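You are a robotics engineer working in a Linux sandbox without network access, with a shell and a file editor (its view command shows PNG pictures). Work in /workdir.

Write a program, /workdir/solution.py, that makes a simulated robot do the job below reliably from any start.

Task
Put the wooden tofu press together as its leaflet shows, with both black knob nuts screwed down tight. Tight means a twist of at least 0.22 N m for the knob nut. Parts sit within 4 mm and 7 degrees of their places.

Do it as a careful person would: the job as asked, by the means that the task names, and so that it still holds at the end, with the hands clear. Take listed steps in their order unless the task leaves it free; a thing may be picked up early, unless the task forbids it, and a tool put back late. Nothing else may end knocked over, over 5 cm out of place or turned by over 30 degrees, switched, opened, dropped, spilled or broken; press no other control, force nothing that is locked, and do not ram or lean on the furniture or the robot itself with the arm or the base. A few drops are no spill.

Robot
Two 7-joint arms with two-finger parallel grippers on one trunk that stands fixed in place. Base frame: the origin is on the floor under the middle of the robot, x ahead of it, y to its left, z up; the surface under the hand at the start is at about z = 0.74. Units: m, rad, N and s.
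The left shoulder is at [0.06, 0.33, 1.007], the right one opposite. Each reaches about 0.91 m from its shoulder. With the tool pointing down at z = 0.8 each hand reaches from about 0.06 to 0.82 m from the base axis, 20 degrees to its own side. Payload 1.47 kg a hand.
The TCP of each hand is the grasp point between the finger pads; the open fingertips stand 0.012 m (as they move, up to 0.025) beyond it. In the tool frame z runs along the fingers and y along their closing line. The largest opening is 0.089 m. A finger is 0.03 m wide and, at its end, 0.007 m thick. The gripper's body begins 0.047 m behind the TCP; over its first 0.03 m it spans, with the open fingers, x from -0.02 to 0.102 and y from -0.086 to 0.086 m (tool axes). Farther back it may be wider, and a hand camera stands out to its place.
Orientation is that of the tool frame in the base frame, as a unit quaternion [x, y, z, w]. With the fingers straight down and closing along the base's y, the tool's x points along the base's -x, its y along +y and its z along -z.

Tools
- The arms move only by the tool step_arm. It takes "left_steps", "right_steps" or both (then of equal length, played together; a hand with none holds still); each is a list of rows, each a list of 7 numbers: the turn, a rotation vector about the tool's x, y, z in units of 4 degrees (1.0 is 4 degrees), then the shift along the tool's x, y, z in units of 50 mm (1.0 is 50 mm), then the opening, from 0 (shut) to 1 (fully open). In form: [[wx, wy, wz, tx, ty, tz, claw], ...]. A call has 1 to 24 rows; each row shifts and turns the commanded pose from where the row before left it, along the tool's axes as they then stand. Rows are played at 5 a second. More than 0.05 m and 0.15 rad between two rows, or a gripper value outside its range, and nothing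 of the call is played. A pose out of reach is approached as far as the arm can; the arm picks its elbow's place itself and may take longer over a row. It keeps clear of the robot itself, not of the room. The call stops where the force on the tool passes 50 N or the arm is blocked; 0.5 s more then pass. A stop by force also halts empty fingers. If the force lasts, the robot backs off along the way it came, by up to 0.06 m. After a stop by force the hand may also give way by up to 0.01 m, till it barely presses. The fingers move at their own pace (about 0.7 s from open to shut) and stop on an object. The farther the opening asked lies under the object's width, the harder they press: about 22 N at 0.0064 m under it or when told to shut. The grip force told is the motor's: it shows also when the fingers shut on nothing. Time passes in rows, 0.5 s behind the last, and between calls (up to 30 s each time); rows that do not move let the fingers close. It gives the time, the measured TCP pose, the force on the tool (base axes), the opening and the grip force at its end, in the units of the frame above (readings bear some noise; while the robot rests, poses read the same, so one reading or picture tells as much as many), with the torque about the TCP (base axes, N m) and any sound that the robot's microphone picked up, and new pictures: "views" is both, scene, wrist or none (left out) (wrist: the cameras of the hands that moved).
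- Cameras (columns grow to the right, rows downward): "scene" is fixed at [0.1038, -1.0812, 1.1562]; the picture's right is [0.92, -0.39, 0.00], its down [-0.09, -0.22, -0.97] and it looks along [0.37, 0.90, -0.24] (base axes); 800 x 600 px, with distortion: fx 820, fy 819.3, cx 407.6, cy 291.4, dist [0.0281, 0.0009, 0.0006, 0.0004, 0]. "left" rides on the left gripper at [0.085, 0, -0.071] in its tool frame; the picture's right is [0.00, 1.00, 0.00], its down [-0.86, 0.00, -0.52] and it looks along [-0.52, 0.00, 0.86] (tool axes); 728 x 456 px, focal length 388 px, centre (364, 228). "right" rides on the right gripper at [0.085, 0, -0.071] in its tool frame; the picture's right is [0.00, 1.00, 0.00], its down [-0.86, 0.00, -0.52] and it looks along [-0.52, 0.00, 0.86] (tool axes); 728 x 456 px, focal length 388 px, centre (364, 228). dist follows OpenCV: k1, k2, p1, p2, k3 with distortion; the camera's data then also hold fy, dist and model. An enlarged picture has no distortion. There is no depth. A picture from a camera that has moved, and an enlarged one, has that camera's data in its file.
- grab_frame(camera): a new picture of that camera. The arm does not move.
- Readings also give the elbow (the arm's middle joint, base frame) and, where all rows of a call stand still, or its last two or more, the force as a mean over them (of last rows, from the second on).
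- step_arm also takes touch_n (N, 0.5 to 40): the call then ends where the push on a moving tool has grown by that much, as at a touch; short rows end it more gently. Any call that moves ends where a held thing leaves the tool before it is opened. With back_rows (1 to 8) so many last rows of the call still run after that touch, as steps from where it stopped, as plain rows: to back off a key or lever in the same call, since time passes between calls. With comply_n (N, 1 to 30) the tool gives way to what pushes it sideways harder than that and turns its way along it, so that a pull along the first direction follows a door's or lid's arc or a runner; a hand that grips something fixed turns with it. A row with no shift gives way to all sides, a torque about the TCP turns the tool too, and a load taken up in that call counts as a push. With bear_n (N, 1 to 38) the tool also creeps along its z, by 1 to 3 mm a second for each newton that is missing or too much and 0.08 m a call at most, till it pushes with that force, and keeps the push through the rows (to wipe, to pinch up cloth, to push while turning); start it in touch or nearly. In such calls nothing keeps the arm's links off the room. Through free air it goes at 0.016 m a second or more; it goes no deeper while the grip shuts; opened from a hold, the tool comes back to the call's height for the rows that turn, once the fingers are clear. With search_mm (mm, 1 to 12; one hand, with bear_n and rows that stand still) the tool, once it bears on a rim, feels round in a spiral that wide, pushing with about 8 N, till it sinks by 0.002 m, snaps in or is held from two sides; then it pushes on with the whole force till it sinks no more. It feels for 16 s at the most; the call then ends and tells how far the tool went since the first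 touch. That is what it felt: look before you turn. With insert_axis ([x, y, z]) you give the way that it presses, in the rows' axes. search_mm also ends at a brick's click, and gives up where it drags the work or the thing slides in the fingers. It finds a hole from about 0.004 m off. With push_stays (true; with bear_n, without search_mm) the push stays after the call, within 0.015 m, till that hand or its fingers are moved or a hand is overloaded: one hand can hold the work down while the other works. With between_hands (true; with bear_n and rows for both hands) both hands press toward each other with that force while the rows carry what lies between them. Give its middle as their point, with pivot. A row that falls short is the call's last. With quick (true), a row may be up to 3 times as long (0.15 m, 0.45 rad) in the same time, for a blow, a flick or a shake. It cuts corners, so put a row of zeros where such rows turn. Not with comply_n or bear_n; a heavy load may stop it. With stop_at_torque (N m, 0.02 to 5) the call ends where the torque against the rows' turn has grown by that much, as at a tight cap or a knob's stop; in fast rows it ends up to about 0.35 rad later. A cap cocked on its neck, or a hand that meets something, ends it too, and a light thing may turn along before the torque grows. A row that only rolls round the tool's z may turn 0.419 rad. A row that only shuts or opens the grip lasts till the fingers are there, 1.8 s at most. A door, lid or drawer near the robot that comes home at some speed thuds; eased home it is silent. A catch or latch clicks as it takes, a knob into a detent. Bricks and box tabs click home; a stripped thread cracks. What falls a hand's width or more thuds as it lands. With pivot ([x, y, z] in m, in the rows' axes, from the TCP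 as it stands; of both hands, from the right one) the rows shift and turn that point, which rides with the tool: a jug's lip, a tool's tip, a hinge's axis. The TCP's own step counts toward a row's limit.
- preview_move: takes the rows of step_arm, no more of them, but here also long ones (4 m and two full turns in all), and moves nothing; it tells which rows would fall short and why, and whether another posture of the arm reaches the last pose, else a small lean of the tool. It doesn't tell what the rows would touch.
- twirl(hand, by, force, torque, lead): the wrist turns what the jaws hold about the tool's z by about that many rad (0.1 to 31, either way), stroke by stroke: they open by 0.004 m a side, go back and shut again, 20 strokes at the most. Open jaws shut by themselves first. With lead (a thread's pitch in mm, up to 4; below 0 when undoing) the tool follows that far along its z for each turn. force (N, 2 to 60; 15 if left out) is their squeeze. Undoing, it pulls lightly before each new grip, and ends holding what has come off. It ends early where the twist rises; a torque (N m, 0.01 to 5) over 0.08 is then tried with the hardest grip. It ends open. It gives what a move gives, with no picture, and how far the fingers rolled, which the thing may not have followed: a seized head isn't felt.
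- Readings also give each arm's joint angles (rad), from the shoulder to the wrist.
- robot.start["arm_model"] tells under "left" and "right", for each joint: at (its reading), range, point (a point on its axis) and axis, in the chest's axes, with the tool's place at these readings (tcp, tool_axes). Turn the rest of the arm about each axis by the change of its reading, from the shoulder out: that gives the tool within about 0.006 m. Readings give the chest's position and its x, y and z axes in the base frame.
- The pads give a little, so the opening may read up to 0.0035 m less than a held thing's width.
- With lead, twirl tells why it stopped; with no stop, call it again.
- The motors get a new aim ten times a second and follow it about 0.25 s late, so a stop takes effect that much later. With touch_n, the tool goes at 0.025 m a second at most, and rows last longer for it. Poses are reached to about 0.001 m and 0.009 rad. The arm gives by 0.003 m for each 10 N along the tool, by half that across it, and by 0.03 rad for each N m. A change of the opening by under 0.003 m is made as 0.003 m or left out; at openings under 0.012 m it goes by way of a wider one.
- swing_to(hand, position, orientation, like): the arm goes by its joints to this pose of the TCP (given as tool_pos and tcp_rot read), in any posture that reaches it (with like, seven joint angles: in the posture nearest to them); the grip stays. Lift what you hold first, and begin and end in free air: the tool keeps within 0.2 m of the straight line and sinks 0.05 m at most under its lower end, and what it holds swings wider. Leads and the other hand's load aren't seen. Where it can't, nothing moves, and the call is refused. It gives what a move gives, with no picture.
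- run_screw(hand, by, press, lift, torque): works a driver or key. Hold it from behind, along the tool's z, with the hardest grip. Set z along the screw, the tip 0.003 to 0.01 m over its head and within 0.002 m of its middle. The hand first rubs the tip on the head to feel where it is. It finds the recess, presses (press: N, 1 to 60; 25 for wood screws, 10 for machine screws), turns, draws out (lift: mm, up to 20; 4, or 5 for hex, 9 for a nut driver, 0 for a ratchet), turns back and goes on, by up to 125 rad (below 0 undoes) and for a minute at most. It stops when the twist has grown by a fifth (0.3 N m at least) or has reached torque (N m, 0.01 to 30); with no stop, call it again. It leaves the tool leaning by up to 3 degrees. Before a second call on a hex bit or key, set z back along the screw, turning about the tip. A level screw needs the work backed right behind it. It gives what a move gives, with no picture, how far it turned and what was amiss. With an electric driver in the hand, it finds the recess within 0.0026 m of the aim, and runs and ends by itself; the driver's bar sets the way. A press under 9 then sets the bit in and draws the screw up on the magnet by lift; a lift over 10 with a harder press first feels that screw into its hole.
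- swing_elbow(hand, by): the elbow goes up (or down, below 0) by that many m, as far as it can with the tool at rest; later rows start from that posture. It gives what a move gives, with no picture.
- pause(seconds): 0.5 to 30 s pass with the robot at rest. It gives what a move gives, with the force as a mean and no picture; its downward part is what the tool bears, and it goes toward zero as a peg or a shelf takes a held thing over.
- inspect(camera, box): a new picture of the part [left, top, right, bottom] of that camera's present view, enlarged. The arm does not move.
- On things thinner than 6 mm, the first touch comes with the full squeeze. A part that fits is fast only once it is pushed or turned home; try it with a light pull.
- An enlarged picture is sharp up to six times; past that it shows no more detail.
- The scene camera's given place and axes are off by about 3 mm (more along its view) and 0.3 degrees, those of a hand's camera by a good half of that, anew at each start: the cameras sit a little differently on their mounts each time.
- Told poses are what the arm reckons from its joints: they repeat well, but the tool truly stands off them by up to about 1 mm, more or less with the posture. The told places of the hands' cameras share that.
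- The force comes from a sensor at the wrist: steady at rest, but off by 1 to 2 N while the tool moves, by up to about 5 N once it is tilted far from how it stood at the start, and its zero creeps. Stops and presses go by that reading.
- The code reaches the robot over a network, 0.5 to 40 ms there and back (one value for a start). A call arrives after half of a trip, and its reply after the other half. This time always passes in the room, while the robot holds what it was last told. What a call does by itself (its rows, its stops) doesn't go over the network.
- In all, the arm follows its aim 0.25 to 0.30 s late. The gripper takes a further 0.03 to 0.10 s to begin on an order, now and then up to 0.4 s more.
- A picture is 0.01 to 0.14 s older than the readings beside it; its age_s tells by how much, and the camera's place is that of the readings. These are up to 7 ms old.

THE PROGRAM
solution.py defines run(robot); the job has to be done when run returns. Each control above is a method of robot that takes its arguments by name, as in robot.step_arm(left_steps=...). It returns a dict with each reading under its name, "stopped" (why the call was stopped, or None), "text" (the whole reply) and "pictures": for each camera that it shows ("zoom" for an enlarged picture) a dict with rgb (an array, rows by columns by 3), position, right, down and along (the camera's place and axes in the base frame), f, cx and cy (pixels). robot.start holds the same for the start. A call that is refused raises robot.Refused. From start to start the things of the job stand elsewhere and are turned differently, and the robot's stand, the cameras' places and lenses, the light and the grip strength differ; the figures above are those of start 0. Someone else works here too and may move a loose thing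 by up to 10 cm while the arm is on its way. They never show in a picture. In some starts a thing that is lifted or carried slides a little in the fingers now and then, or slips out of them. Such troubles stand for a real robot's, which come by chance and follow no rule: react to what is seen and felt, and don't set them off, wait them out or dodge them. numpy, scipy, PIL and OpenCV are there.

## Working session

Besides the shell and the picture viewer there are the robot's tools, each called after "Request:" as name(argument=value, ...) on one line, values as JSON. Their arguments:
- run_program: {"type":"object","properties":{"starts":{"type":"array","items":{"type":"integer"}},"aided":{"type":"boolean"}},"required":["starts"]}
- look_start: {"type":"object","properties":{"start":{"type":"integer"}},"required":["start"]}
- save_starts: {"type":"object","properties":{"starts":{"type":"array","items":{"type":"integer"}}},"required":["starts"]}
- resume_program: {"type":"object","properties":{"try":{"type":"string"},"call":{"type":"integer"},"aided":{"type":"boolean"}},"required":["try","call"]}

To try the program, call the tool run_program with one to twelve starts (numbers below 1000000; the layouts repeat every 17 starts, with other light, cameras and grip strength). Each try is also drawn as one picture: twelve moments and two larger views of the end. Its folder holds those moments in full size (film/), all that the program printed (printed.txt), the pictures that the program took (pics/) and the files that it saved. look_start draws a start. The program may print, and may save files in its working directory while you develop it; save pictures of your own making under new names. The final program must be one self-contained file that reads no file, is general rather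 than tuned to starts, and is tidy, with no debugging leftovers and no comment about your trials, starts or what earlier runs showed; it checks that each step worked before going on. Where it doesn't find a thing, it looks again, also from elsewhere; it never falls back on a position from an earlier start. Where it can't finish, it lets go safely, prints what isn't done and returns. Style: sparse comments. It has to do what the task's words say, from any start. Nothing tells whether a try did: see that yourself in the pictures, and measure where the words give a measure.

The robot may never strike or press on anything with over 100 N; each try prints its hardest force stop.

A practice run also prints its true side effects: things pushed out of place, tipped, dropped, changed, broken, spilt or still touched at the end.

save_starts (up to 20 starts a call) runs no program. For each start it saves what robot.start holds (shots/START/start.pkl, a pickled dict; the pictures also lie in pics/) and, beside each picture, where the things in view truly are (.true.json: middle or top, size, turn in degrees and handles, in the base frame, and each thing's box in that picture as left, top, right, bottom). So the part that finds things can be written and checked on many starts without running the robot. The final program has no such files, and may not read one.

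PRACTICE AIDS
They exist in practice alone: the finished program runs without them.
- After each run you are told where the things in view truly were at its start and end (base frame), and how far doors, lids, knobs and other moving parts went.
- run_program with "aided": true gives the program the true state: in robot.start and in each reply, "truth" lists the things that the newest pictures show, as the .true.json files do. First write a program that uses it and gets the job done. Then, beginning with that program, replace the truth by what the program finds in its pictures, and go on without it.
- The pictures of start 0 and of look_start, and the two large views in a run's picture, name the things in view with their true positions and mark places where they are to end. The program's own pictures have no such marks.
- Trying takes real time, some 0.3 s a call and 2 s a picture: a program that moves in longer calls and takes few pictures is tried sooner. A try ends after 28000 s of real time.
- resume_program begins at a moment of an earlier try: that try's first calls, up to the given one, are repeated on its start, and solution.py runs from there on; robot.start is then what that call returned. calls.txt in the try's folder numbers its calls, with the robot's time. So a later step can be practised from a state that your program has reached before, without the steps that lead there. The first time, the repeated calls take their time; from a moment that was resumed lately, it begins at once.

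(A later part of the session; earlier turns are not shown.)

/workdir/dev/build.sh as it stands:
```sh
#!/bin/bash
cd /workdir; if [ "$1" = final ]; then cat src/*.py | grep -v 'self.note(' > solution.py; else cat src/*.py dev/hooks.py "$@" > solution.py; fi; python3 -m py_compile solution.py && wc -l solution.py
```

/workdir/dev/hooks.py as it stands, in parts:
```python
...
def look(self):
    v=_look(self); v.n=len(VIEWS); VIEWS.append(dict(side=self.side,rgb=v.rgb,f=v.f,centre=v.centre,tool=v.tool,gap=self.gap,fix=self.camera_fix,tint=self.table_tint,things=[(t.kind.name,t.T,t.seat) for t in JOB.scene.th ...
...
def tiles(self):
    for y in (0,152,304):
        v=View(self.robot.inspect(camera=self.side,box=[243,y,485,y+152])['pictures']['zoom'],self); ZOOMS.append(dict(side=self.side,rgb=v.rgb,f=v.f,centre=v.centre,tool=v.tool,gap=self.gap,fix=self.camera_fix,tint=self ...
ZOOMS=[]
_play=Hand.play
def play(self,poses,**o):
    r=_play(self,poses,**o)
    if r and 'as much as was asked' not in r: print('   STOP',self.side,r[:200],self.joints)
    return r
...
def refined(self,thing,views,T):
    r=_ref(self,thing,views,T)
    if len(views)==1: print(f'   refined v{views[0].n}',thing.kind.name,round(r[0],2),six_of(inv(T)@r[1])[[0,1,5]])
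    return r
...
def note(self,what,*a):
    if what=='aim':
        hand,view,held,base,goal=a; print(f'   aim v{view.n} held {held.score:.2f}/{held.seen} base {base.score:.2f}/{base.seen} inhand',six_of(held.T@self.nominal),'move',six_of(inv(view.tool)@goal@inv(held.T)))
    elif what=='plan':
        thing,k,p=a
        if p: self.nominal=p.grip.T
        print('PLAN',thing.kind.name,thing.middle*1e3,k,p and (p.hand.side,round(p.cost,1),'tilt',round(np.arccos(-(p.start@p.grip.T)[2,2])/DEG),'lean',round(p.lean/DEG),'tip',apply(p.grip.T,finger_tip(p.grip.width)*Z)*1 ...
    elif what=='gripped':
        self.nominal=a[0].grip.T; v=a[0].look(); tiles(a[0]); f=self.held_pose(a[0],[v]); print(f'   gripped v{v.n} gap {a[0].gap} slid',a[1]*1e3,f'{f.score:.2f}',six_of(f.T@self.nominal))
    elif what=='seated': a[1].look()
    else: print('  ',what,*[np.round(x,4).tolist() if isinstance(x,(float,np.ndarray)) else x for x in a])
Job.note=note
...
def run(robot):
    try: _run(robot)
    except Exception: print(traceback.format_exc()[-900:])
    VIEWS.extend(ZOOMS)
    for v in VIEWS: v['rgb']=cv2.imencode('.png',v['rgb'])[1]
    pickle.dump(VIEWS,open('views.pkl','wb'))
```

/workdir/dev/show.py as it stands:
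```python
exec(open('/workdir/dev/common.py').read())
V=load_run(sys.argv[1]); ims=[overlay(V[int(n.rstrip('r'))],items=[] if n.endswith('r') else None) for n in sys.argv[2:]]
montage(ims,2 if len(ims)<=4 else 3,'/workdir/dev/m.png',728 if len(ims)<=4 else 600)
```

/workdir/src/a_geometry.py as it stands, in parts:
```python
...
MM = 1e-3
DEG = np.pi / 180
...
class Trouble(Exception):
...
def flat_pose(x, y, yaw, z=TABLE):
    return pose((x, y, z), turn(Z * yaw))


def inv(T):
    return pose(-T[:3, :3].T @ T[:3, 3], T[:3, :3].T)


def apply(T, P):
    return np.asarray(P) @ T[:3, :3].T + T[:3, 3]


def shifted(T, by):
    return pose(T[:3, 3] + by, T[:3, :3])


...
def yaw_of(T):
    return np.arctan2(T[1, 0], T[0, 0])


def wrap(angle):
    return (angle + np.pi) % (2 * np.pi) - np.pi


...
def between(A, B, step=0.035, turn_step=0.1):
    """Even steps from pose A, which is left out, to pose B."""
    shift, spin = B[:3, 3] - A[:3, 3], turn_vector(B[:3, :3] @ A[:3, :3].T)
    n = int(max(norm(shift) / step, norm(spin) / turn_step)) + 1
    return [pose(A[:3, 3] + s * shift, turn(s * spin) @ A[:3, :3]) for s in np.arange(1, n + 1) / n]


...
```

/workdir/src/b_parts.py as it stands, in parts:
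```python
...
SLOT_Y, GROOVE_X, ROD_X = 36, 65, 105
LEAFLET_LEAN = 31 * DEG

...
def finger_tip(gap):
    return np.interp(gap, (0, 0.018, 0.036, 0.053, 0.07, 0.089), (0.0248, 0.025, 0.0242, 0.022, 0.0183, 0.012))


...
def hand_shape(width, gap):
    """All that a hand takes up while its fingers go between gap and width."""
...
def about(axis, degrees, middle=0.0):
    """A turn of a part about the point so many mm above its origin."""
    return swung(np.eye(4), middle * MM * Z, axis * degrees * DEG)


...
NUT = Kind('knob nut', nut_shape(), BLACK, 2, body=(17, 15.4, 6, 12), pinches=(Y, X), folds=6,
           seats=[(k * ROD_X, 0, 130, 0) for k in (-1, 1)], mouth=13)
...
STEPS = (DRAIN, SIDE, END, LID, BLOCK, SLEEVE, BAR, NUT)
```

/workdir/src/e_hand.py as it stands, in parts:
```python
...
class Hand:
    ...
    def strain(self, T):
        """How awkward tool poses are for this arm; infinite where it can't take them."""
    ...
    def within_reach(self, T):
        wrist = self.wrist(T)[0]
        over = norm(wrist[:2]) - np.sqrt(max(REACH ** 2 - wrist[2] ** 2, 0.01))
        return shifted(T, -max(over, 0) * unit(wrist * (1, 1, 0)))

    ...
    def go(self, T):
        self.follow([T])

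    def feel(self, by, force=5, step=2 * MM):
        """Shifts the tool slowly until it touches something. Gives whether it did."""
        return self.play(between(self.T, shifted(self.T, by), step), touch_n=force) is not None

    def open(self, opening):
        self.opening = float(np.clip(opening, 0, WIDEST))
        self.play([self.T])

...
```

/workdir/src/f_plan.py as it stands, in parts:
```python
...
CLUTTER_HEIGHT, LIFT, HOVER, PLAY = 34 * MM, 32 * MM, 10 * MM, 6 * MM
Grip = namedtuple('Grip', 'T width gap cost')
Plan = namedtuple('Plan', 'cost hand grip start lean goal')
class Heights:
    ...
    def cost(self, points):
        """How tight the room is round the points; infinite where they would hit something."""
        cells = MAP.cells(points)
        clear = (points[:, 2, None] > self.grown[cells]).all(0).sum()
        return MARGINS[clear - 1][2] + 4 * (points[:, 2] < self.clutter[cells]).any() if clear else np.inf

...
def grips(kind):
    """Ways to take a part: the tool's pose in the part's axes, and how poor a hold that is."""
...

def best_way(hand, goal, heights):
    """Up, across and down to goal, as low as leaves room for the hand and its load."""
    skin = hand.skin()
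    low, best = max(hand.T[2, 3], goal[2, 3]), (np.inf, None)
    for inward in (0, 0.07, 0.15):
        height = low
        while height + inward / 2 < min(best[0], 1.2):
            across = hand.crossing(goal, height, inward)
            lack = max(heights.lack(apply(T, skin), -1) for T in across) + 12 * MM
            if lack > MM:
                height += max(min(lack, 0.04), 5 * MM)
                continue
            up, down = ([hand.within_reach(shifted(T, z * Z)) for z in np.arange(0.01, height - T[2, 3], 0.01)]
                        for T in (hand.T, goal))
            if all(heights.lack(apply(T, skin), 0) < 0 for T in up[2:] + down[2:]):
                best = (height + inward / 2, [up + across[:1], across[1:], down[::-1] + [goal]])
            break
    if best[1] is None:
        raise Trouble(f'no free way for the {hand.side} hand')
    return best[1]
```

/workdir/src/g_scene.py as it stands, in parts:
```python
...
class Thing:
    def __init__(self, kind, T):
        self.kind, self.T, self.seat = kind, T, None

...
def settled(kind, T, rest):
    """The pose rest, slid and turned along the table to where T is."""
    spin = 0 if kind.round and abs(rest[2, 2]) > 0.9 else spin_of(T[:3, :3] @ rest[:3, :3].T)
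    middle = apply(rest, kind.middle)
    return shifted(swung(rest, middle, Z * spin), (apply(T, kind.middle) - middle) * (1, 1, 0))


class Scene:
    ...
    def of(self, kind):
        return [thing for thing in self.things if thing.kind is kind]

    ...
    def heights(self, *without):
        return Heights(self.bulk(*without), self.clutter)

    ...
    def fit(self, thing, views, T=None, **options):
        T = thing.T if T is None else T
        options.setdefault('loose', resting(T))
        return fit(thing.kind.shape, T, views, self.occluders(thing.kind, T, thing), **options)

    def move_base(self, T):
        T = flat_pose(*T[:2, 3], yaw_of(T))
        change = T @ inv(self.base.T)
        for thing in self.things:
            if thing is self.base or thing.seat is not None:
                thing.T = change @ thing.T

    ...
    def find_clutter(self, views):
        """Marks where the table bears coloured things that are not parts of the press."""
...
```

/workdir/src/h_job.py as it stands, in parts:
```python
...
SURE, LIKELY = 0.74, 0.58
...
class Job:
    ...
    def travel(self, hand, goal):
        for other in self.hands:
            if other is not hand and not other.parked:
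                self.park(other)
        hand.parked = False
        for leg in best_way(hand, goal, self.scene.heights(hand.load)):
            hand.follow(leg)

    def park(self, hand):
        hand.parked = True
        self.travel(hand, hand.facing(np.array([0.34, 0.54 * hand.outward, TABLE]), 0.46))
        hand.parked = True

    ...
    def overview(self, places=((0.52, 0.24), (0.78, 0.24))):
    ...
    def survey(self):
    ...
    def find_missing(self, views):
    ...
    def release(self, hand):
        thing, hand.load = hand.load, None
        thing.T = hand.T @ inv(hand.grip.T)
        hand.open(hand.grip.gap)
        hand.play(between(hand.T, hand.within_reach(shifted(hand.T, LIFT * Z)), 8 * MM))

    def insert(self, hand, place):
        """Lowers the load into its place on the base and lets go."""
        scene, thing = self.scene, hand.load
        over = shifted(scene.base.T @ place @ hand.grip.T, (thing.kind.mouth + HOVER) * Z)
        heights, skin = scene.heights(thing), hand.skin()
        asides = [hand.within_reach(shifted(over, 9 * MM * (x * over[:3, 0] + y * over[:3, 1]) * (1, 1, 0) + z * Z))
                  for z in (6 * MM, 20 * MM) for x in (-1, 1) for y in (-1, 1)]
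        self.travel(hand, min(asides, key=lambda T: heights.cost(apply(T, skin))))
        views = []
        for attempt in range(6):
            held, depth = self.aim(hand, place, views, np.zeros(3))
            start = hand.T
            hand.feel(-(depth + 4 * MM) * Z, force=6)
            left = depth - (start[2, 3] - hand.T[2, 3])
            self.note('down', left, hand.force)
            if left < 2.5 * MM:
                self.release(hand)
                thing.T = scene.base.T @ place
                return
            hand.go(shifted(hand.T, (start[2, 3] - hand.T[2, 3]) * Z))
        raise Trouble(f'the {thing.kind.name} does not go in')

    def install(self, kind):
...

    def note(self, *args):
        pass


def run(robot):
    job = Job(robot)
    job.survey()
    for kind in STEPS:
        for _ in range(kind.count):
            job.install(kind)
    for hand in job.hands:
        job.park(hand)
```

Request:
run_program(starts=[0])

```text
start 0: the program ran to its end; ended at 571 s after 409 calls; force stops 0; side effects: none; picture: runs/013_start0/film.png
truly, at the start (base frame, m): tofu press base middle [0.653, 0.032, 0.811], turned -106.0 degrees; ribbed drain board middle [0.516, 0.245, 0.749], turned 66.0 degrees; grooved side board middle [0.676, 0.3, 0.779], turned -70.0 degrees; end board middle [0.647, 0.237, 0.774], turned -70.0 degrees; grooved side board middle [0.721, 0.316, 0.779], turned -70.0 degrees; end board middle [0.614, 0.331, 0.774], turned -70.0 degrees; pressing lid middle [0.472, -0.18, 0.767], turned -95.0 degrees; round pressing block middle [0.476, -0.294, 0.753], turned 168.0 degrees; stop sleeve middle [0.618, -0.157, 0.79], turned 101.0 degrees; stop sleeve middle [0.629, -0.22, 0.79], turned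 101.0 degrees; cross bar middle [0.498, 0.018, 0.749], turned -90.0 degrees; knob nut middle [0.701, -0.196, 0.749], turned 103.0 degrees; knob nut middle [0.541, -0.197, 0.749], turned -5.0 degrees; baked mooncake middle [0.527, -0.395, 0.761], turned -100.0 degrees; green peg stand middle [0.623, -0.188, 0.755], turned -79.0 degrees; cooling board middle [0.572, -0.395, 0.745], turned -90.0 degrees
truly, at the end (base frame, m): tofu press base middle [0.653, 0.031, 0.811], turned -106.0 degrees; grooved side board middle [0.618, 0.042, 0.785], turned 74.0 degrees; end board middle [0.672, 0.093, 0.79], turned -16.0 degrees; grooved side board middle [0.688, 0.021, 0.785], turned -106.0 degrees; end board middle [0.635, -0.032, 0.79], turned -16.0 degrees; pressing lid middle [0.653, 0.031, 0.804], turned -106.0 degrees; round pressing block middle [0.654, 0.031, 0.831], turned -164.0 degrees; stop sleeve middle [0.682, 0.132, 0.804], turned 54.0 degrees; stop sleeve middle [0.623, -0.07, 0.804], turned 100.0 degrees; cross bar middle [0.653, 0.031, 0.854], turned 73.0 degrees; knob nut middle [0.715, -0.144, 0.749], turned 104.0 degrees; knob nut middle [0.541, -0.197, 0.749], turned -5.0 degrees; green peg stand middle [0.623, -0.188, 0.755], turned -79.0 degrees; green tea mooncake middle [0.617, -0.395, 0.761], turned -75.0 degrees; cooling board middle [0.572, -0.395, 0.745], turned -90.0 degrees; tofu press leaflet middle [0.896, -0.05, 0.873], turned -91.0 degrees
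truly, parts that move: red gift box left front ear turns from 90 (shut) to 0 (open) degrees: -0 at the start, -0 to -0 on the way, -0 at the end; red gift box front wall turns from 90 (shut) to 0 (open) degrees: 0 at the start, 0 to 0 on the way, 0 at the end; red gift box left outer wall turns from 90 (shut) to 0 (open) degrees: -0 at the start, -0 to -0 on the way, -0 at the end
-0.17 -0.18  0.02] move [-0.28  0.12 -0.1   0.18 -0.18 -0.02]
   down 0.0003 [0.9, 2.8, 0.5]
PLAN sleeve [ 616.55 -157.8   790.5 ] 1 ('left', np.float64(3.4), 'tilt', 15, 'lean', 0, 'tip', array([-6.,  0., 57.]))
   refined v58 sleeve 0.78 [ 0.4  -1.24  0.  ]
   gripped v59 gap 0.0201 slid [ 1.03 -0.    0.07] 0.93 [ 0.35  0.08  0.43  0.19 -0.14  0.05]
   aim v60 held 0.96/218 base 0.90/205 inhand [ 0.42  0.05  0.39  0.19 -0.21  0.05] move [ 3.85  8.45  8.99 -0.16  0.15 -0.04]
   aim v61 held 0.94/218 base 0.92/178 inhand [ 0.38  0.06  0.41  0.18 -0.14  0.05] move [ 1.21  0.51 -1.19 -0.04  0.1  -0.01]
   aim v62 held 0.95/218 base 0.91/181 inhand [ 0.36  0.09  0.45  0.2  -0.16  0.05] move [-0.12  0.2   0.17 -0.04  0.16 -0.01]
   down 0.0004 [-0.5, 0.7, 1.2]
PLAN cross bar [497.48  18.18 749.  ] 0 ('left', np.float64(2.1), 'tilt', 0, 'lean', 0, 'tip', array([-46.,   0.,   8.]))
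   refined v64 cross bar 0.96 [ 0.87 -0.05  0.09]
   gripped v65 gap 0.0299 slid [ 0.25  0.   -0.01] 0.97 [ 0.14  0.06 -0.11 -0.01  0.07 -0.11]
   aim v66 held 0.84/220 base 0.90/119 inhand [-0.37  0.31 -0.34  0.01  0.23 -0.15] move [ 8.98  9.06  6.74 -0.05  0.07 -0.01]
   aim v67 held 0.86/220 base 0.93/159 inhand [-0.34 -0.26 -0.65  0.01  0.28  0.4 ] move [-0.49  1.05  0.21  0.18 -0.06 -0.47]
   aim v68 held 0.85/220 base 0.93/158 inhand [-0.38 -0.22 -0.59  0.    0.3   0.36] move [ 0.55  0.17 -0.23  0.18 -0.12  0.04]
   down 0.0074 [0.3, 0.0, 0.9]
   aim v69 held 0.71/224 base 0.93/161 inhand [-0.35  0.1   1.14  0.02 -0.12 -0.18] move [ 0.32 -0.69 -2.5   0.21  0.16  0.51]
   aim v70 held 0.71/224 base 0.93/160 inhand [-0.38  0.07  0.85  0.01 -0.08 -0.19] move [ 0.43 -0.77  0.61 -0.27  0.   -0.  ]
   aim v71 held 0.71/224 base 0.93/159 inhand [-0.35  0.27  0.09  0.    0.13 -0.1 ] move [ 0.15  0.03  0.61 -0.27 -0.19 -0.09]
   down 0.0004 [-1.6, -0.4, 7.2]
PLAN knob nut [ 700.34 -197.09  752.  ] 0 ('right', np.float64(2.9), 'tilt', 5, 'lean', 0, 'tip', array([0., 0., 8.]))
   refined v73 knob nut 0.87 [-2.  -0.1  1. ]
Traceback (most recent call last):
  File "solution.py", line 1352, in run
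    try: _run(robot)
         ~~~~^^^^^^^
  File "solution.py", line 1303, in run
    job.install(kind)
    ~~~~~~~~~~~^^^^^^
  File "solution.py", line 1289, in install
    self.take(thing, plan)
    ~~~~~~~~~^^^^^^^^^^^^^
  File "solution.py", line 1205, in take
    raise Trouble(f'the fingers did not close on the {thing.kind.name}')
<run_path>.Trouble: the fingers did not close on the knob nut
```

```bash
cd /workdir && grep -v "^Trace\|^  File\|^    [a-z~]" runs/013_start0/printed.txt | head -66 | cut -c1-165 | sed 's/np.float64//; s/  */ /g'
```

```text
PLAN drain board [515.44 245.67 749. ] 0 ('left', (2.9), 'tilt', 0, 'lean', 0, 'tip', array([22., 0., 11.]))
 refined v12 drain board 0.98 [0.42 0.05 0.02]
 gripped v13 gap 0.0512 slid [ 0.53 -0. 0.3 ] 0.94 [-0.25 0.05 0.65 -0.05 0.16 0.39]
 aim v14 held 0.95/686 base 0.91/235 inhand [-0.23 0.05 0.63 -0. 0.15 0.41] move [ 8.81 9.7 5.44 0.15 -0.12 -0.58]
 aim v15 held 0.95/686 base 0.95/189 inhand [-0.22 0.05 0.61 -0.05 0.17 0.38] move [ 0.27 0.12 0.81 -0.37 -0.14 0.29]
 aim v16 held 0.95/686 base 0.96/193 inhand [-0.23 0.07 0.65 -0.02 0.13 0.39] move [-0.79 0.07 -0.44 0.1 -0.01 0.26]
 down -0.0016 [-1.6, 1.3, 3.7]
PLAN side board [675.7 299.46 779. ] 1 ('left', (0.7), 'tilt', 10, 'lean', 0, 'tip', array([-14., 0., 38.]))
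 refined v18 side board 0.98 [0.53 0.45 0.15]
 gripped v19 gap 0.0121 slid [ 0.42 -0. -0.66] 0.98 [-0.34 0.11 0.24 0.02 -0.02 -0.01]
 aim v20 held 0.96/114 base 0.91/287 inhand [-0.45 0.06 0.28 -0.04 -0.02 0.05] move [ 5.71 8.89 20.55 0.15 0.01 0.08]
 aim v21 held 0.98/114 base 0.92/231 inhand [-0.41 0.07 0.12 -0.01 -0.02 0.05] move [ 0.02 0.71 0.08 0.27 -0.04 0.12]
 aim v22 held 0.97/114 base 0.92/226 inhand [-0.37 0.04 0.16 -0.01 -0.02 0.09] move [ 0.12 -0.42 -0.28 -0.28 0.38 0.01]
 down 0.001 [-0.2, 0.2, 0.4]
PLAN side board [720.93 315.44 779. ] 0 ('left', (1.3), 'tilt', 10, 'lean', 0, 'tip', array([-14., 0., 38.]))
 refined v24 side board 0.91 [1.09 0.12 0.02]
 gripped v25 gap 0.0121 slid [0.35 0. 1. ] 0.98 [ 0.11 -0.03 0.18 -0.03 -0.01 0.08]
 aim v26 held 0.99/118 base 0.90/159 inhand [ 0.05 0.06 0.26 0.01 -0.03 0.02] move [ 5.34 10.41 20.91 -0.21 0.17 -0.52]
 aim v27 held 0.98/118 base 0.91/94 inhand [ 0.05 -0.04 0.23 -0.07 -0.01 0.1 ] move [ 0.65 -1.2 -0.29 0.2 0.07 0.56]
 aim v28 held 0.99/118 base 0.91/98 inhand [ 0.03 0.01 0.24 -0.1 -0.01 0.04] move [ 0.6 0.38 -0.46 -0.1 0.02 0.06]
 down 0.0004 [-1.2, 1.7, 4.4]
PLAN end board [647.33 236.48 774. ] 1 ('left', (4.1), 'tilt', 25, 'lean', 0, 'tip', array([ 0., 0., 39.]))
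 refined v30 end board 0.98 [-0.45 0.39 0.15]
 gripped v31 gap 0.01 slid [ 0.6 -0. -0.11] 0.98 [ 0.37 0.1 -0.18 0. -0.03 -0. ]
 aim v32 held 0.92/128 base 0.88/402 inhand [-0.6 0.06 0.41 -0.01 0.01 0.03] move [ 6.21 -8.88 8.95 0.18 0.18 -0. ]
 aim v33 held 0.92/126 base 0.91/380 inhand [-0.12 0.07 0.13 -0.02 -0.03 0.03] move [-0.24 0.7 0.88 -0.28 0.28 -0.19]
 aim v34 held 0.93/126 base 0.89/431 inhand [ 0.05 0.05 0.12 -0.02 -0.03 0.05] move [-0.88 -0.33 -0.24 0.2 -0.1 0.02]
 down 0.0007 [-0.4, 0.2, 0.4]
PLAN end board [613.66 330.88 774. ] 0 ('left', (4.1), 'tilt', 25, 'lean', 0, 'tip', array([ 0., 0., 13.]))
 refined v36 end board 0.98 [0.71 0.31 0.09]
 gripped v37 gap 0.01 slid [ 1.26 0. -0.24] 0.91 [-0.15 0.09 0.11 -0.01 -0.02 0.03]
 aim v38 held 0.90/126 base 0.84/398 inhand [-0.54 0.09 -0.39 -0. -0.04 -0. ] move [ 6.16 8.58 9.18 0.17 -0.14 -0.15]
 aim v39 held 0.91/126 base 0.89/357 inhand [-0.11 0.09 0.05 -0.01 0.02 0.03] move [-0.53 0.15 -0.44 -0.49 -0.12 0.06]
 aim v40 held 0.97/126 base 0.86/397 inhand [ 0.05 0.08 0.01 -0. -0.07 0.01] move [ 0.21 0.4 -0.13 0.15 0.14 -0.18]
 down 0.0013 [-0.8, 0.2, 0.2]
PLAN lid [ 470.74 -180.54 765. ] 0 ('right', (1.3), 'tilt', 5, 'lean', 0, 'tip', array([ 0., 0., 16.]))
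 refined v42 lid 0.89 [ 0.57 0.63 -0.01]
 gripped v43 gap 0.0479 slid [-0.88 -0. 0.37] 0.90 [ 0.12 0.19 -1.34 0.02 0. -0.1 ]
 aim v44 held 0.89/418 base 0.91/358 inhand [ 0.13 0.15 -1.42 -0.01 0.01 -0.15] move [ 8.62 10.03 7.3 0. 0.32 -0. ]
 aim v45 held 0.84/418 base 0.90/357 inhand [ 0.11 0.2 -1.42 0.05 0.05 -0.09] move [ 0.18 -0.21 -0.25 -0.05 -0.29 0.02]
 down 0.0012 [-0.4, -0.4, 0.5]
PLAN pressing block [ 474.18 -295.91 753. ] 0 ('right', (1.8), 'tilt', 5, 'lean', 0, 'tip', array([ 0., 0., 18.]))
 refined v47 pressing block 0.95 [ 0.12 -0.32 0. ]
 gripped v48 gap 0.0372 slid [-0.55 -0. 0.15] 0.96 [0.07 0.23 0.7 0.04 0.03 0. ]
 aim v49 held 0.96/180 base 0.92/263 inhand [-0.1 0.21 0.83 0.05 0.07 0. ] move [ 8.37 9.6 5.09 -0.05 0.15 -0. ]
 aim v50 held 0.93/180 base 0.92/231 inhand [-0.07 0.21 0.81 0.12 0.08 0.01] move [-0.43 -0.93 0.12 -0.07 0.09 -0.01]
 aim v51 held 0.93/180 base 0.91/238 inhand [-0.04 0.21 0.78 0.11 0.1 0.01] move [ 0.42 1.37 -0.14 -0.04 0.03 -0. ]
 down -0.0003 [-0.5, -0.4, 0.4]
PLAN sleeve [ 628.33 -221.01 790.5 ] 0 ('right', (2.6), 'tilt', 5, 'lean', 0, 'tip', array([ 0., 0., 57.]))
 refined v53 sleeve 0.91 [ 0.24 -0.16 0. ]
 gripped v54 gap 0.0196 slid [1.12 0. 0.48] 0.91 [ 0.23 0.25 0.34 -0.09 -0.19 0.01]
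 aim v55 held 0.92/212 base 0.88/308 inhand [ 0.38 0.13 0.26 -0.14 -0.21 0.01] move [ 9.21 9.26 4.97 -0.1 0.19 0.01]
 aim v56 held 0.91/212 base 0.89/297 inhand [ 0.39 0.06 0.28 -0.17 -0.18 0.02] move [-0.28 0.12 -0.1 0.18 -0.18 -0.02]
 down 0.0003 [0.9, 2.8, 0.5]
PLAN sleeve [ 616.55 -157.8 790.5 ] 1 ('left', (3.4), 'tilt', 15, 'lean', 0, 'tip', array([-6., 0., 57.]))
 refined v58 sleeve 0.78 [ 0.4 -1.24 0. ]
 gripped v59 gap 0.0201 slid [ 1.03 -0. 0.07] 0.93 [ 0.35 0.08 0.43 0.19 -0.14 0.05]
 aim v60 held 0.96/218 base 0.90/205 inhand [ 0.42 0.05 0.39 0.19 -0.21 0.05] move [ 3.85 8.45 8.99 -0.16 0.15 -0.04]
 aim v61 held 0.94/218 base 0.92/178 inhand [ 0.38 0.06 0.41 0.18 -0.14 0.05] move [ 1.21 0.51 -1.19 -0.04 0.1 -0.01]
 aim v62 held 0.95/218 base 0.91/181 inhand [ 0.36 0.09 0.45 0.2 -0.16 0.05] move [-0.12 0.2 0.17 -0.04 0.16 -0.01]
 down 0.0004 [-0.5, 0.7, 1.2]
PLAN cross bar [497.48 18.18 749. ] 0 ('left', (2.1), 'tilt', 0, 'lean', 0, 'tip', array([-46., 0., 8.]))
 refined v64 cross bar 0.96 [ 0.87 -0.05 0.09]
 gripped v65 gap 0.0299 slid [ 0.25 0. -0.01] 0.97 [ 0.14 0.06 -0.11 -0.01 0.07 -0.11]
 aim v66 held 0.84/220 base 0.90/119 inhand [-0.37 0.31 -0.34 0.01 0.23 -0.15] move [ 8.98 9.06 6.74 -0.05 0.07 -0.01]
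 aim v67 held 0.86/220 base 0.93/159 inhand [-0.34 -0.26 -0.65 0.01 0.28 0.4 ] move [-0.49 1.05 0.21 0.18 -0.06 -0.47]
```

View /workdir/runs/013_start0/film.png

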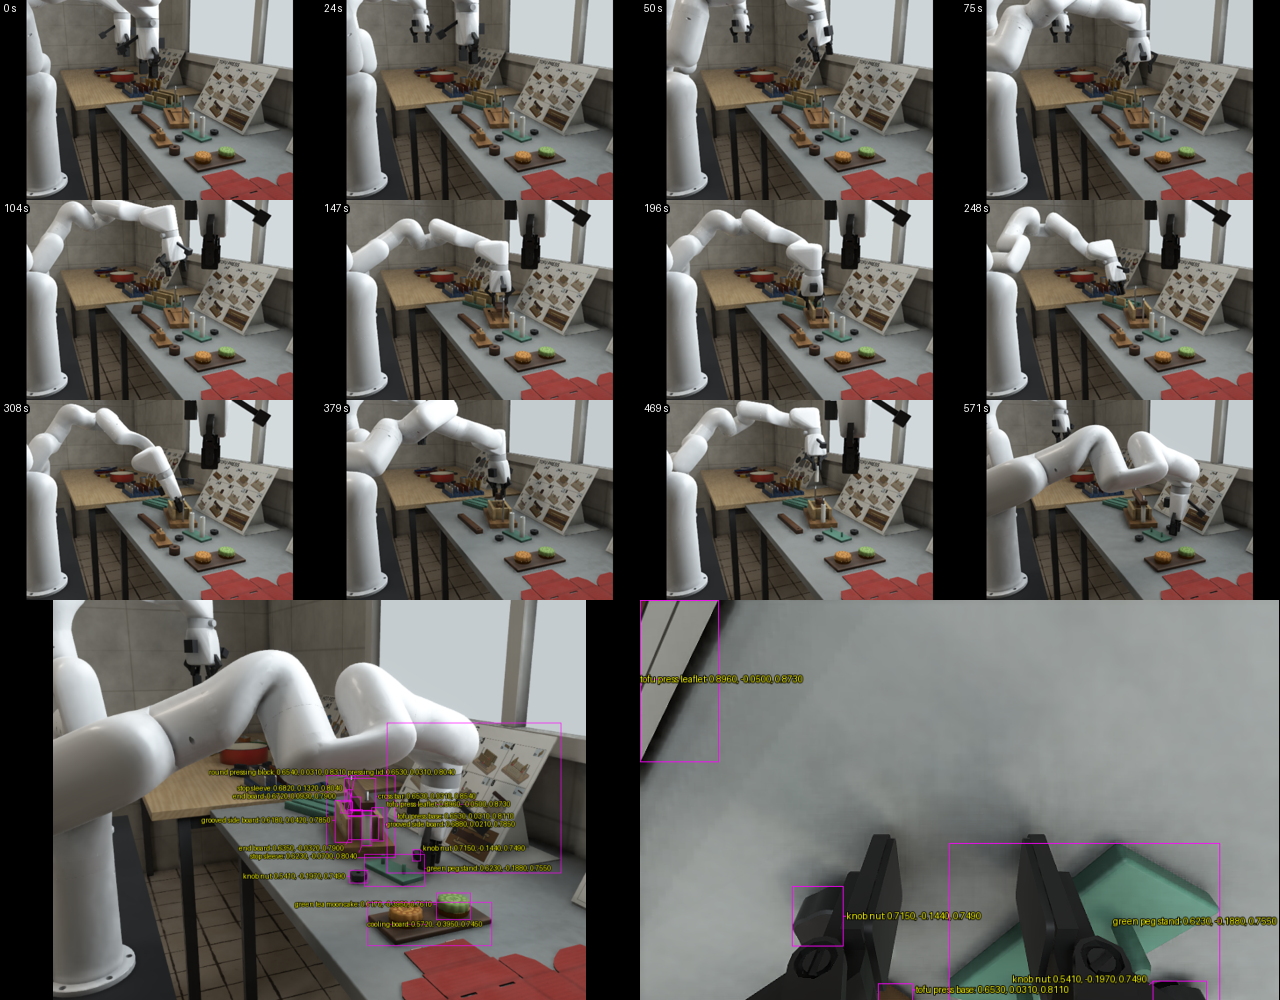

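```bash
cd /workdir && python3 - <<'E'
p='src/f_plan.py'; s=open(p).read()
s=s.replace('''def best_way(''','''def best_strokes(T, heights, hands):
    """Hand and grip for turning the nut at T, and the angles about its rod between which that hand can go."""
    angles, best = np.arange(24) * 15, (np.inf, None)
    for grip in grips(NUT):
        tip = apply(grip.T, finger_tip(grip.width) * Z)
        if grip.T[1, 1] < 0.9 or grip.T[2, 2] > -np.cos(41 * DEG) or abs(tip[0]) > MM or grip.cost > best[0]:
            continue
        poses = np.array([T @ about(Z, angle) @ grip.T for angle in angles])
        room = [heights.cost(apply(P, hand_shape(grip.width, grip.gap).skin)) for P in poses]
        for hand, sixths in itertools.product(hands, (1, 2, 3, 4)):
            costs = hand.strain(poses) + room
            worst = np.max([np.roll(costs, -k) for k in range(4 * sixths + 1)], 0) + grip.cost + 4 / sixths
            if worst.min() < best[0]:
                low = yaw_of(T) + angles[worst.argmin()] * DEG
                best = (worst.min(), (hand, grip, low, low + sixths * SIXTH))
    if best[1] is None:
        raise Trouble('neither hand can turn the knob nut')
    return best[1]


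def best_way(''')
s=s.replace("Grip = namedtuple","SIXTH = np.pi / 3\nGrip = namedtuple")
open(p,'w').write(s)
p='src/b_parts.py'; s=open(p).read()
s=s.replace("LEAFLET_LEAN = 31 * DEG","BAR_TOP, THREAD_PITCH = 122, 1.25\nLEAFLET_LEAN = 31 * DEG")
open(p,'w').write(s)
p='src/g_scene.py'; s=open(p).read()
s=s.replace("self.kind, self.T, self.seat = kind, T, None","self.kind, self.T, self.seat, self.tight = kind, T, None, False")
open(p,'w').write(s)
p='src/h_job.py'; s=open(p).read()
a=s.index('    def note(self')
s=s[:a]+'''    # screwing down

    def tighten(self, nut):
        scene = self.scene
        lowest = scene.base.T[2, 3] + BAR_TOP * MM
        hand, grip, low, high = best_strokes(shifted(nut.T, (lowest - nut.T[2, 3]) * Z), scene.heights(nut), self.hands)
        self.note('strokes', hand.side, np.arccos(-grip.T[2, 2]) / DEG, low / DEG, high / DEG, apply(grip.T, finger_tip(grip.width) * Z))

        def at(angle, sunk=0.0):
            return flat_pose(*nut.T[:2, 3], angle, max(nut.T[2, 3] - sunk, lowest)) @ grip.T

        def angle():
            middle = (low + high) / 2
            return middle + wrap(yaw_of(hand.T @ inv(grip.T)) - middle)

        def arc(to, step, pitch=0.0):
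            first = angle()
            return [at(a, pitch * (first - a) / (2 * np.pi)) for a in np.linspace(first, to, int(abs(to - first) / step) + 2)[1:]]

        def twist():
            return (hand.torque + np.cross(hand.T[:3, 3] - nut.T[:3, 3], hand.force))[2]

        hand.opening, turned = grip.gap, 0
        self.travel(hand, shifted(at(high), LIFT * Z))
        while turned < 9 * 2 * np.pi:
            view = hand.look()
            seen = scene.fit(nut, [view], loose=(2 * MM, 2 * MM, MM, 0.005, 0.005, 0.1), scan=2)
            self.note('nut', view.n, seen.score, (inv(nut.T) @ seen.T)[:3, 3] * 1e3, yaw_of(inv(nut.T) @ seen.T) / DEG, seen.T[2, 3], turned / 2 / np.pi)
            if seen.score < LIKELY:
                raise Trouble('the knob nut is not where it was seen')
            nut.T = flat_pose(*seen.T[:2, 3], yaw_of(seen.T), nut.T[2, 3])
            first = high + 0.1 - (high + 0.1 - yaw_of(nut.T)) % SIXTH
            if not turned:
                hand.go(shifted(at(first), LIFT * Z))
                hand.feel(-LIFT * Z)
            hand.play(arc(first, 0.13))
            free = twist()
            hand.open(grip.width - 14 * MM)
            self.note('closed', hand.gap, hand.force, twist() - free)
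            stopped = hand.play(arc(low, 0.1, THREAD_PITCH * MM), stop_at_torque=0.1)
            self.note('stroke', stopped, angle() / DEG, hand.force, twist() - free)
            if stopped:
                for _ in range(12):
                    hand.play([at(angle() - 0.02, THREAD_PITCH * MM * (first - angle()) / (2 * np.pi))])
                    self.note('creep', angle() / DEG, hand.force, twist() - free, hand.gap)
                    if twist() - free > 0.36:
                        break
                nut.tight = twist() - free > 0.3
            turned += first - angle()
            nut.T = flat_pose(*nut.T[:2, 3], angle(), max(nut.T[2, 3] - THREAD_PITCH * MM * (first - angle()) / (2 * np.pi), lowest))
            hand.open(grip.gap)
            self.note('open', hand.force, twist() - free)
            if nut.tight:
                hand.go(hand.within_reach(shifted(hand.T, LIFT * Z)))
                return
            hand.play(arc(high, 0.13))
        raise Trouble('the knob nut does not get tight')

    # the whole job

    def refresh(self):
        scene = self.scene
        for hand in self.hands:
            if not hand.parked:
                hand.play(between(hand.T, hand.within_reach(shifted(hand.T, max(0.95 - hand.T[2, 3], 0) * Z))))
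        views = self.overview()
        scene.move_base(scene.fit(scene.base, views).T)
        for thing in [thing for thing in scene.things if thing.seat is None and thing is not scene.base]:
            merit, T = scene.refined(thing, views, thing.T)
            self.note('refresh', thing.kind.name, merit)
            if merit < LIKELY:
                scene.things.remove(thing)
        self.find_missing(views)
        scene.find_clutter(views)

    def work(self):
        scene = self.scene
        self.survey()
        for _ in range(4):
            try:
                for kind in STEPS:
                    while sum(thing.seat is not None for thing in scene.of(kind)) < kind.count:
                        self.install(kind)
                for nut in scene.of(NUT):
                    if not nut.tight:
                        self.tighten(nut)
                break
            except Trouble as trouble:
                print('Trouble:', trouble)
                if isinstance(trouble, Dropped):
                    for hand in self.hands:
                        hand.load = None
                if any(hand.load for hand in self.hands):
                    raise
                self.refresh()
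        for hand in self.hands:
            self.park(hand)

    def note(self, *args):
        pass


def run(robot):
    Job(robot).work()
'''
s=s.replace('''                self.release(hand)
                thing.T = scene.base.T @ place
''','''                hand.grip = hand.grip._replace(T=inv(held))
                self.release(hand)
                thing.T = settled(thing.kind, thing.T, scene.base.T @ place) if thing.kind is NUT else scene.base.T @ place
''')
open(p,'w').write(s)
p='dev/hooks.py'; s=open(p).read()
s=s.replace("v=a[0].look(); tiles(a[0]); f=","v=a[0].look(); f=")
s=s.replace('''_play=Hand.play''','''_read=Hand.read; ELBOW=[9]
def read(self,r):
    _read(self,r); e=r[self.side+'_elbow'][2]
    if e<ELBOW[0]-.02: ELBOW[0]=e; print('   elbow',self.side,e,r['time_s']) if e<1.1 else 0
Hand.read=read
_play=Hand.play''')
s=s.replace("    if r and 'as much as was asked' not in r:","    if r and 'as much as was asked' not in r and 'stop_at_torque' not in o:")
s=s.replace("def run(robot):\n    try","""_print=print; OUT=[]
def print(*a): OUT.append(' '.join(map(str,a)))
def run(robot):
    try""")
s=s.replace("    VIEWS.extend","    open('log.txt','w').write('\\n'.join(OUT)+'\\n'); _print('\\n'.join(l[:150] for l in OUT if l.startswith(('Troub','Trace','Not')))[-400:])\n    VIEWS.extend")
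s=s.replace("print(traceback.format_exc()[-900:])","print('Trace',traceback.format_exc().splitlines()[-1],'\\n'+traceback.format_exc()[-900:])")
open(p,'w').write(s)
E
python3 - <<'E'
import re
s=open('/workdir/dev/hooks.py').read()
s=s.replace("p and (p.hand.side,round(p.cost,1),'tilt',round(np.arccos(-(p.start@p.grip.T)[2,2])/DEG),'lean',round(p.lean/DEG),'tip',apply(p.grip.T,finger_tip(p.grip.width)*Z)*1e3))","p and f\"{p.hand.side} cost {p.cost:.1f} tilt {np.arccos(-(p.start@p.grip.T)[2,2])/DEG:.0f} lean {p.lean/DEG:.0f} tip {apply(p.grip.T,finger_tip(p.grip.width)*Z)*1e3}\")")
s=s.replace("np.round(x,4).tolist()","np.round(x,3 if what not in('down','nut') else 4).tolist()")
open('/workdir/dev/hooks.py','w').write(s)
E
cd /workdir; dev/build.sh
```

```text
1479 solution.py
```

Request:
run_program(starts=[0])

```text
start 0: the program ran to its end; ended at 259 s after 182 calls; force stops 0; side effects: tp side1 is still touched; picture: runs/014_start0/film.png
truly, at the start (base frame, m): tofu press base middle [0.653, 0.032, 0.811], turned -106.0 degrees; ribbed drain board middle [0.516, 0.245, 0.749], turned 66.0 degrees; grooved side board middle [0.676, 0.3, 0.779], turned -70.0 degrees; end board middle [0.647, 0.237, 0.774], turned -70.0 degrees; grooved side board middle [0.721, 0.316, 0.779], turned -70.0 degrees; end board middle [0.614, 0.331, 0.774], turned -70.0 degrees; pressing lid middle [0.472, -0.18, 0.767], turned -95.0 degrees; round pressing block middle [0.476, -0.294, 0.753], turned 168.0 degrees; stop sleeve middle [0.618, -0.157, 0.79], turned 101.0 degrees; stop sleeve middle [0.629, -0.22, 0.79], turned 101.0 degrees; cross bar middle [0.498, 0.018, 0.749], turned -90.0 degrees; knob nut middle [0.701, -0.196, 0.749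], turned 103.0 degrees; knob nut middle [0.541, -0.197, 0.749], turned -5.0 degrees; baked mooncake middle [0.527, -0.395, 0.761], turned -100.0 degrees; green peg stand middle [0.623, -0.188, 0.755], turned -79.0 degrees; cooling board middle [0.572, -0.395, 0.745], turned -90.0 degrees
truly, at the end (base frame, m): tofu press base middle [0.653, 0.032, 0.811], turned -106.0 degrees; ribbed drain board middle [0.653, 0.031, 0.768], turned 74.0 degrees; grooved side board middle [0.618, 0.041, 0.785], turned 74.0 degrees; end board middle [0.647, 0.237, 0.774], turned -70.0 degrees; grooved side board middle [0.686, 0.019, 0.799], turned -106.0 degrees; end board middle [0.614, 0.331, 0.774], turned -70.0 degrees; pressing lid middle [0.472, -0.18, 0.767], turned -95.0 degrees; round pressing block middle [0.476, -0.294, 0.753], turned 168.0 degrees; stop sleeve middle [0.618, -0.157, 0.79], turned 101.0 degrees; stop sleeve middle [0.629, -0.22, 0.79], turned 101.0 degrees; cross bar middle [0.498, 0.018, 0.749], turned -90.0 degrees; knob nut middle [0.701, -0.196, 0.749], turned 103.0 degrees; knob nut middle [0.541, -0.197, 0.749], turned -5.0 degrees; tofu press leaflet middle [0.896, -0.05, 0.873], turned -91.0 degrees; green peg stand middle [0.623, -0.188, 0.755], turned -79.0 degrees; green drying rack middle [0.676, 0.3, 0.751], turned -70.0 degrees
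truly, parts that move: red gift box left front ear turns from 90 (shut) to 0 (open) degrees: -0 at the start, -0 to -0 on the way, -0 at the end; red gift box front wall turns from 90 (shut) to 0 (open) degrees: 0 at the start, 0 to 0 on the way, 0 at the end; red gift box left outer wall turns from 90 (shut) to 0 (open) degrees: -0 at the start, -0 to -0 on the way, -0 at the end
Trouble: the side board does not go in
Trace <run_path>.Trouble: the side board does not go in 
Traceback (most recent call last):
  File "solution.py", line 1474, in run
    try: _run(robo
```

```bash
cd /workdir && cat > dev/log.sh <<'E'
#!/bin/bash
sed 's/  */ /g; s/\[ /[/g; s/ \]/]/g' /workdir/runs/$1/log.txt | cut -c1-170
E
chmod +x dev/log.sh; dev/log.sh 014_start0 | sed -n 7,30p; python3 dev/show.py 014_start0 24 25 26 28
```

```text
PLAN side board [675.6 299.46 779.] 1 left cost 0.7 tilt 10 lean 0 tip [-14. 0. 38.]
 refined v17 side board 0.97 [1.07 0.25 0.14]
 gripped v18 gap 0.0121 slid [0.02 -0. 0.23] 0.99 [0.09 0.06 0.17 -0.01 -0.02 -0.01]
 aim v19 held 0.96/114 base 0.91/288 inhand [-0.12 0.1 0.23 -0.03 -0.03 -0.01] move [5.25 9.2 20.91 0.08 -0.02 -0.06]
 aim v20 held 0.98/114 base 0.93/229 inhand [-0.13 0.03 0.41 -0.05 -0.05 0.05] move [0.19 0.17 -0.13 0.2 -0.08 -0.07]
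 down 0.0005 [-0.2, 0.3, 0.3]
PLAN side board [720.85 315.15 779.] 0 left cost 1.3 tilt 10 lean 0 tip [-14. 0. 38.]
 refined v22 side board 0.93 [1.11 -0.05 0.2]
 gripped v23 gap 0.0121 slid [0.21 -0. 0.35] 0.98 [-0.19 0.06 0.26 -0.01 -0.03 -0.02]
 elbow left 1.0982 217.5
 aim v24 held 0.97/114 base 0.85/165 inhand [-0.96 0.05 0.64 0.08 -0.06 0.05] move [5.2 9.06 21.15 -0.06 0.08 -0.5]
 aim v25 held 0.98/114 base 0.92/100 inhand [-0.98 0.07 0.65 0.01 -0.05 0.04] move [0.04 -0.54 0.43 -0.05 0.12 0.47]
 aim v26 held 0.98/114 base 0.92/106 inhand [-0.99 0.06 0.64 -0. -0.06 0.04] move [-0.08 0.52 0.35 0.02 0.16 -0.08]
 down 0.0086 [-0.5, 0.4, 0.2]
 aim v27 held 0.96/114 base 0.90/102 inhand [-1.04 0.02 0.33 -0. -0.02 0.04] move [-0.58 -0.03 0.93 0.05 -0.11 -0.04]
 down 0.009 [-0.6, 0.2, 0.9]
 aim v28 held 0.96/114 base 0.88/105 inhand [-1.01 0.07 0.03 -0.01 0.01 0.] move [-0.7 -0.17 0.81 0.04 -0.07 -0.05]
 down 0.009 [-0.9, 0.5, 0.8]
 aim v29 held 0.96/114 base 0.91/105 inhand [-1.02 0.06 0.13 -0.01 0.01 0.01] move [-0.35 -0.18 0.54 0.07 -0.5 -0.09]
 aim v30 held 0.96/114 base 0.92/106 inhand [-1.13 0.01 0.37 0.02 -0.02 0.07] move [-0.17 0.67 -0.27 -0.06 0.24 -0.16]
 aim v31 held 0.96/114 base 0.90/105 inhand [-1.04 0.11 0.19 0.07 -0.01 -0.02] move [-0.19 -0.49 -0.07 -0.21 0.26 0.49]
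 down 0.0088 [-0.3, -0.1, 0.1]
 aim v32 held 0.96/114 base 0.89/105 inhand [-1.05 -0.04 0.18 0.01 0. 0.09] move [0.25 0.6 -0.31 0.33 -0.17 -0.11]
 aim v33 held 0.96/114 base 0.91/104 inhand [-1.07 0.01 0.27 0.06 -0.01 0.05] move [0.04 -0.1 0.12 -0.2 -0.32 -0.12]
```

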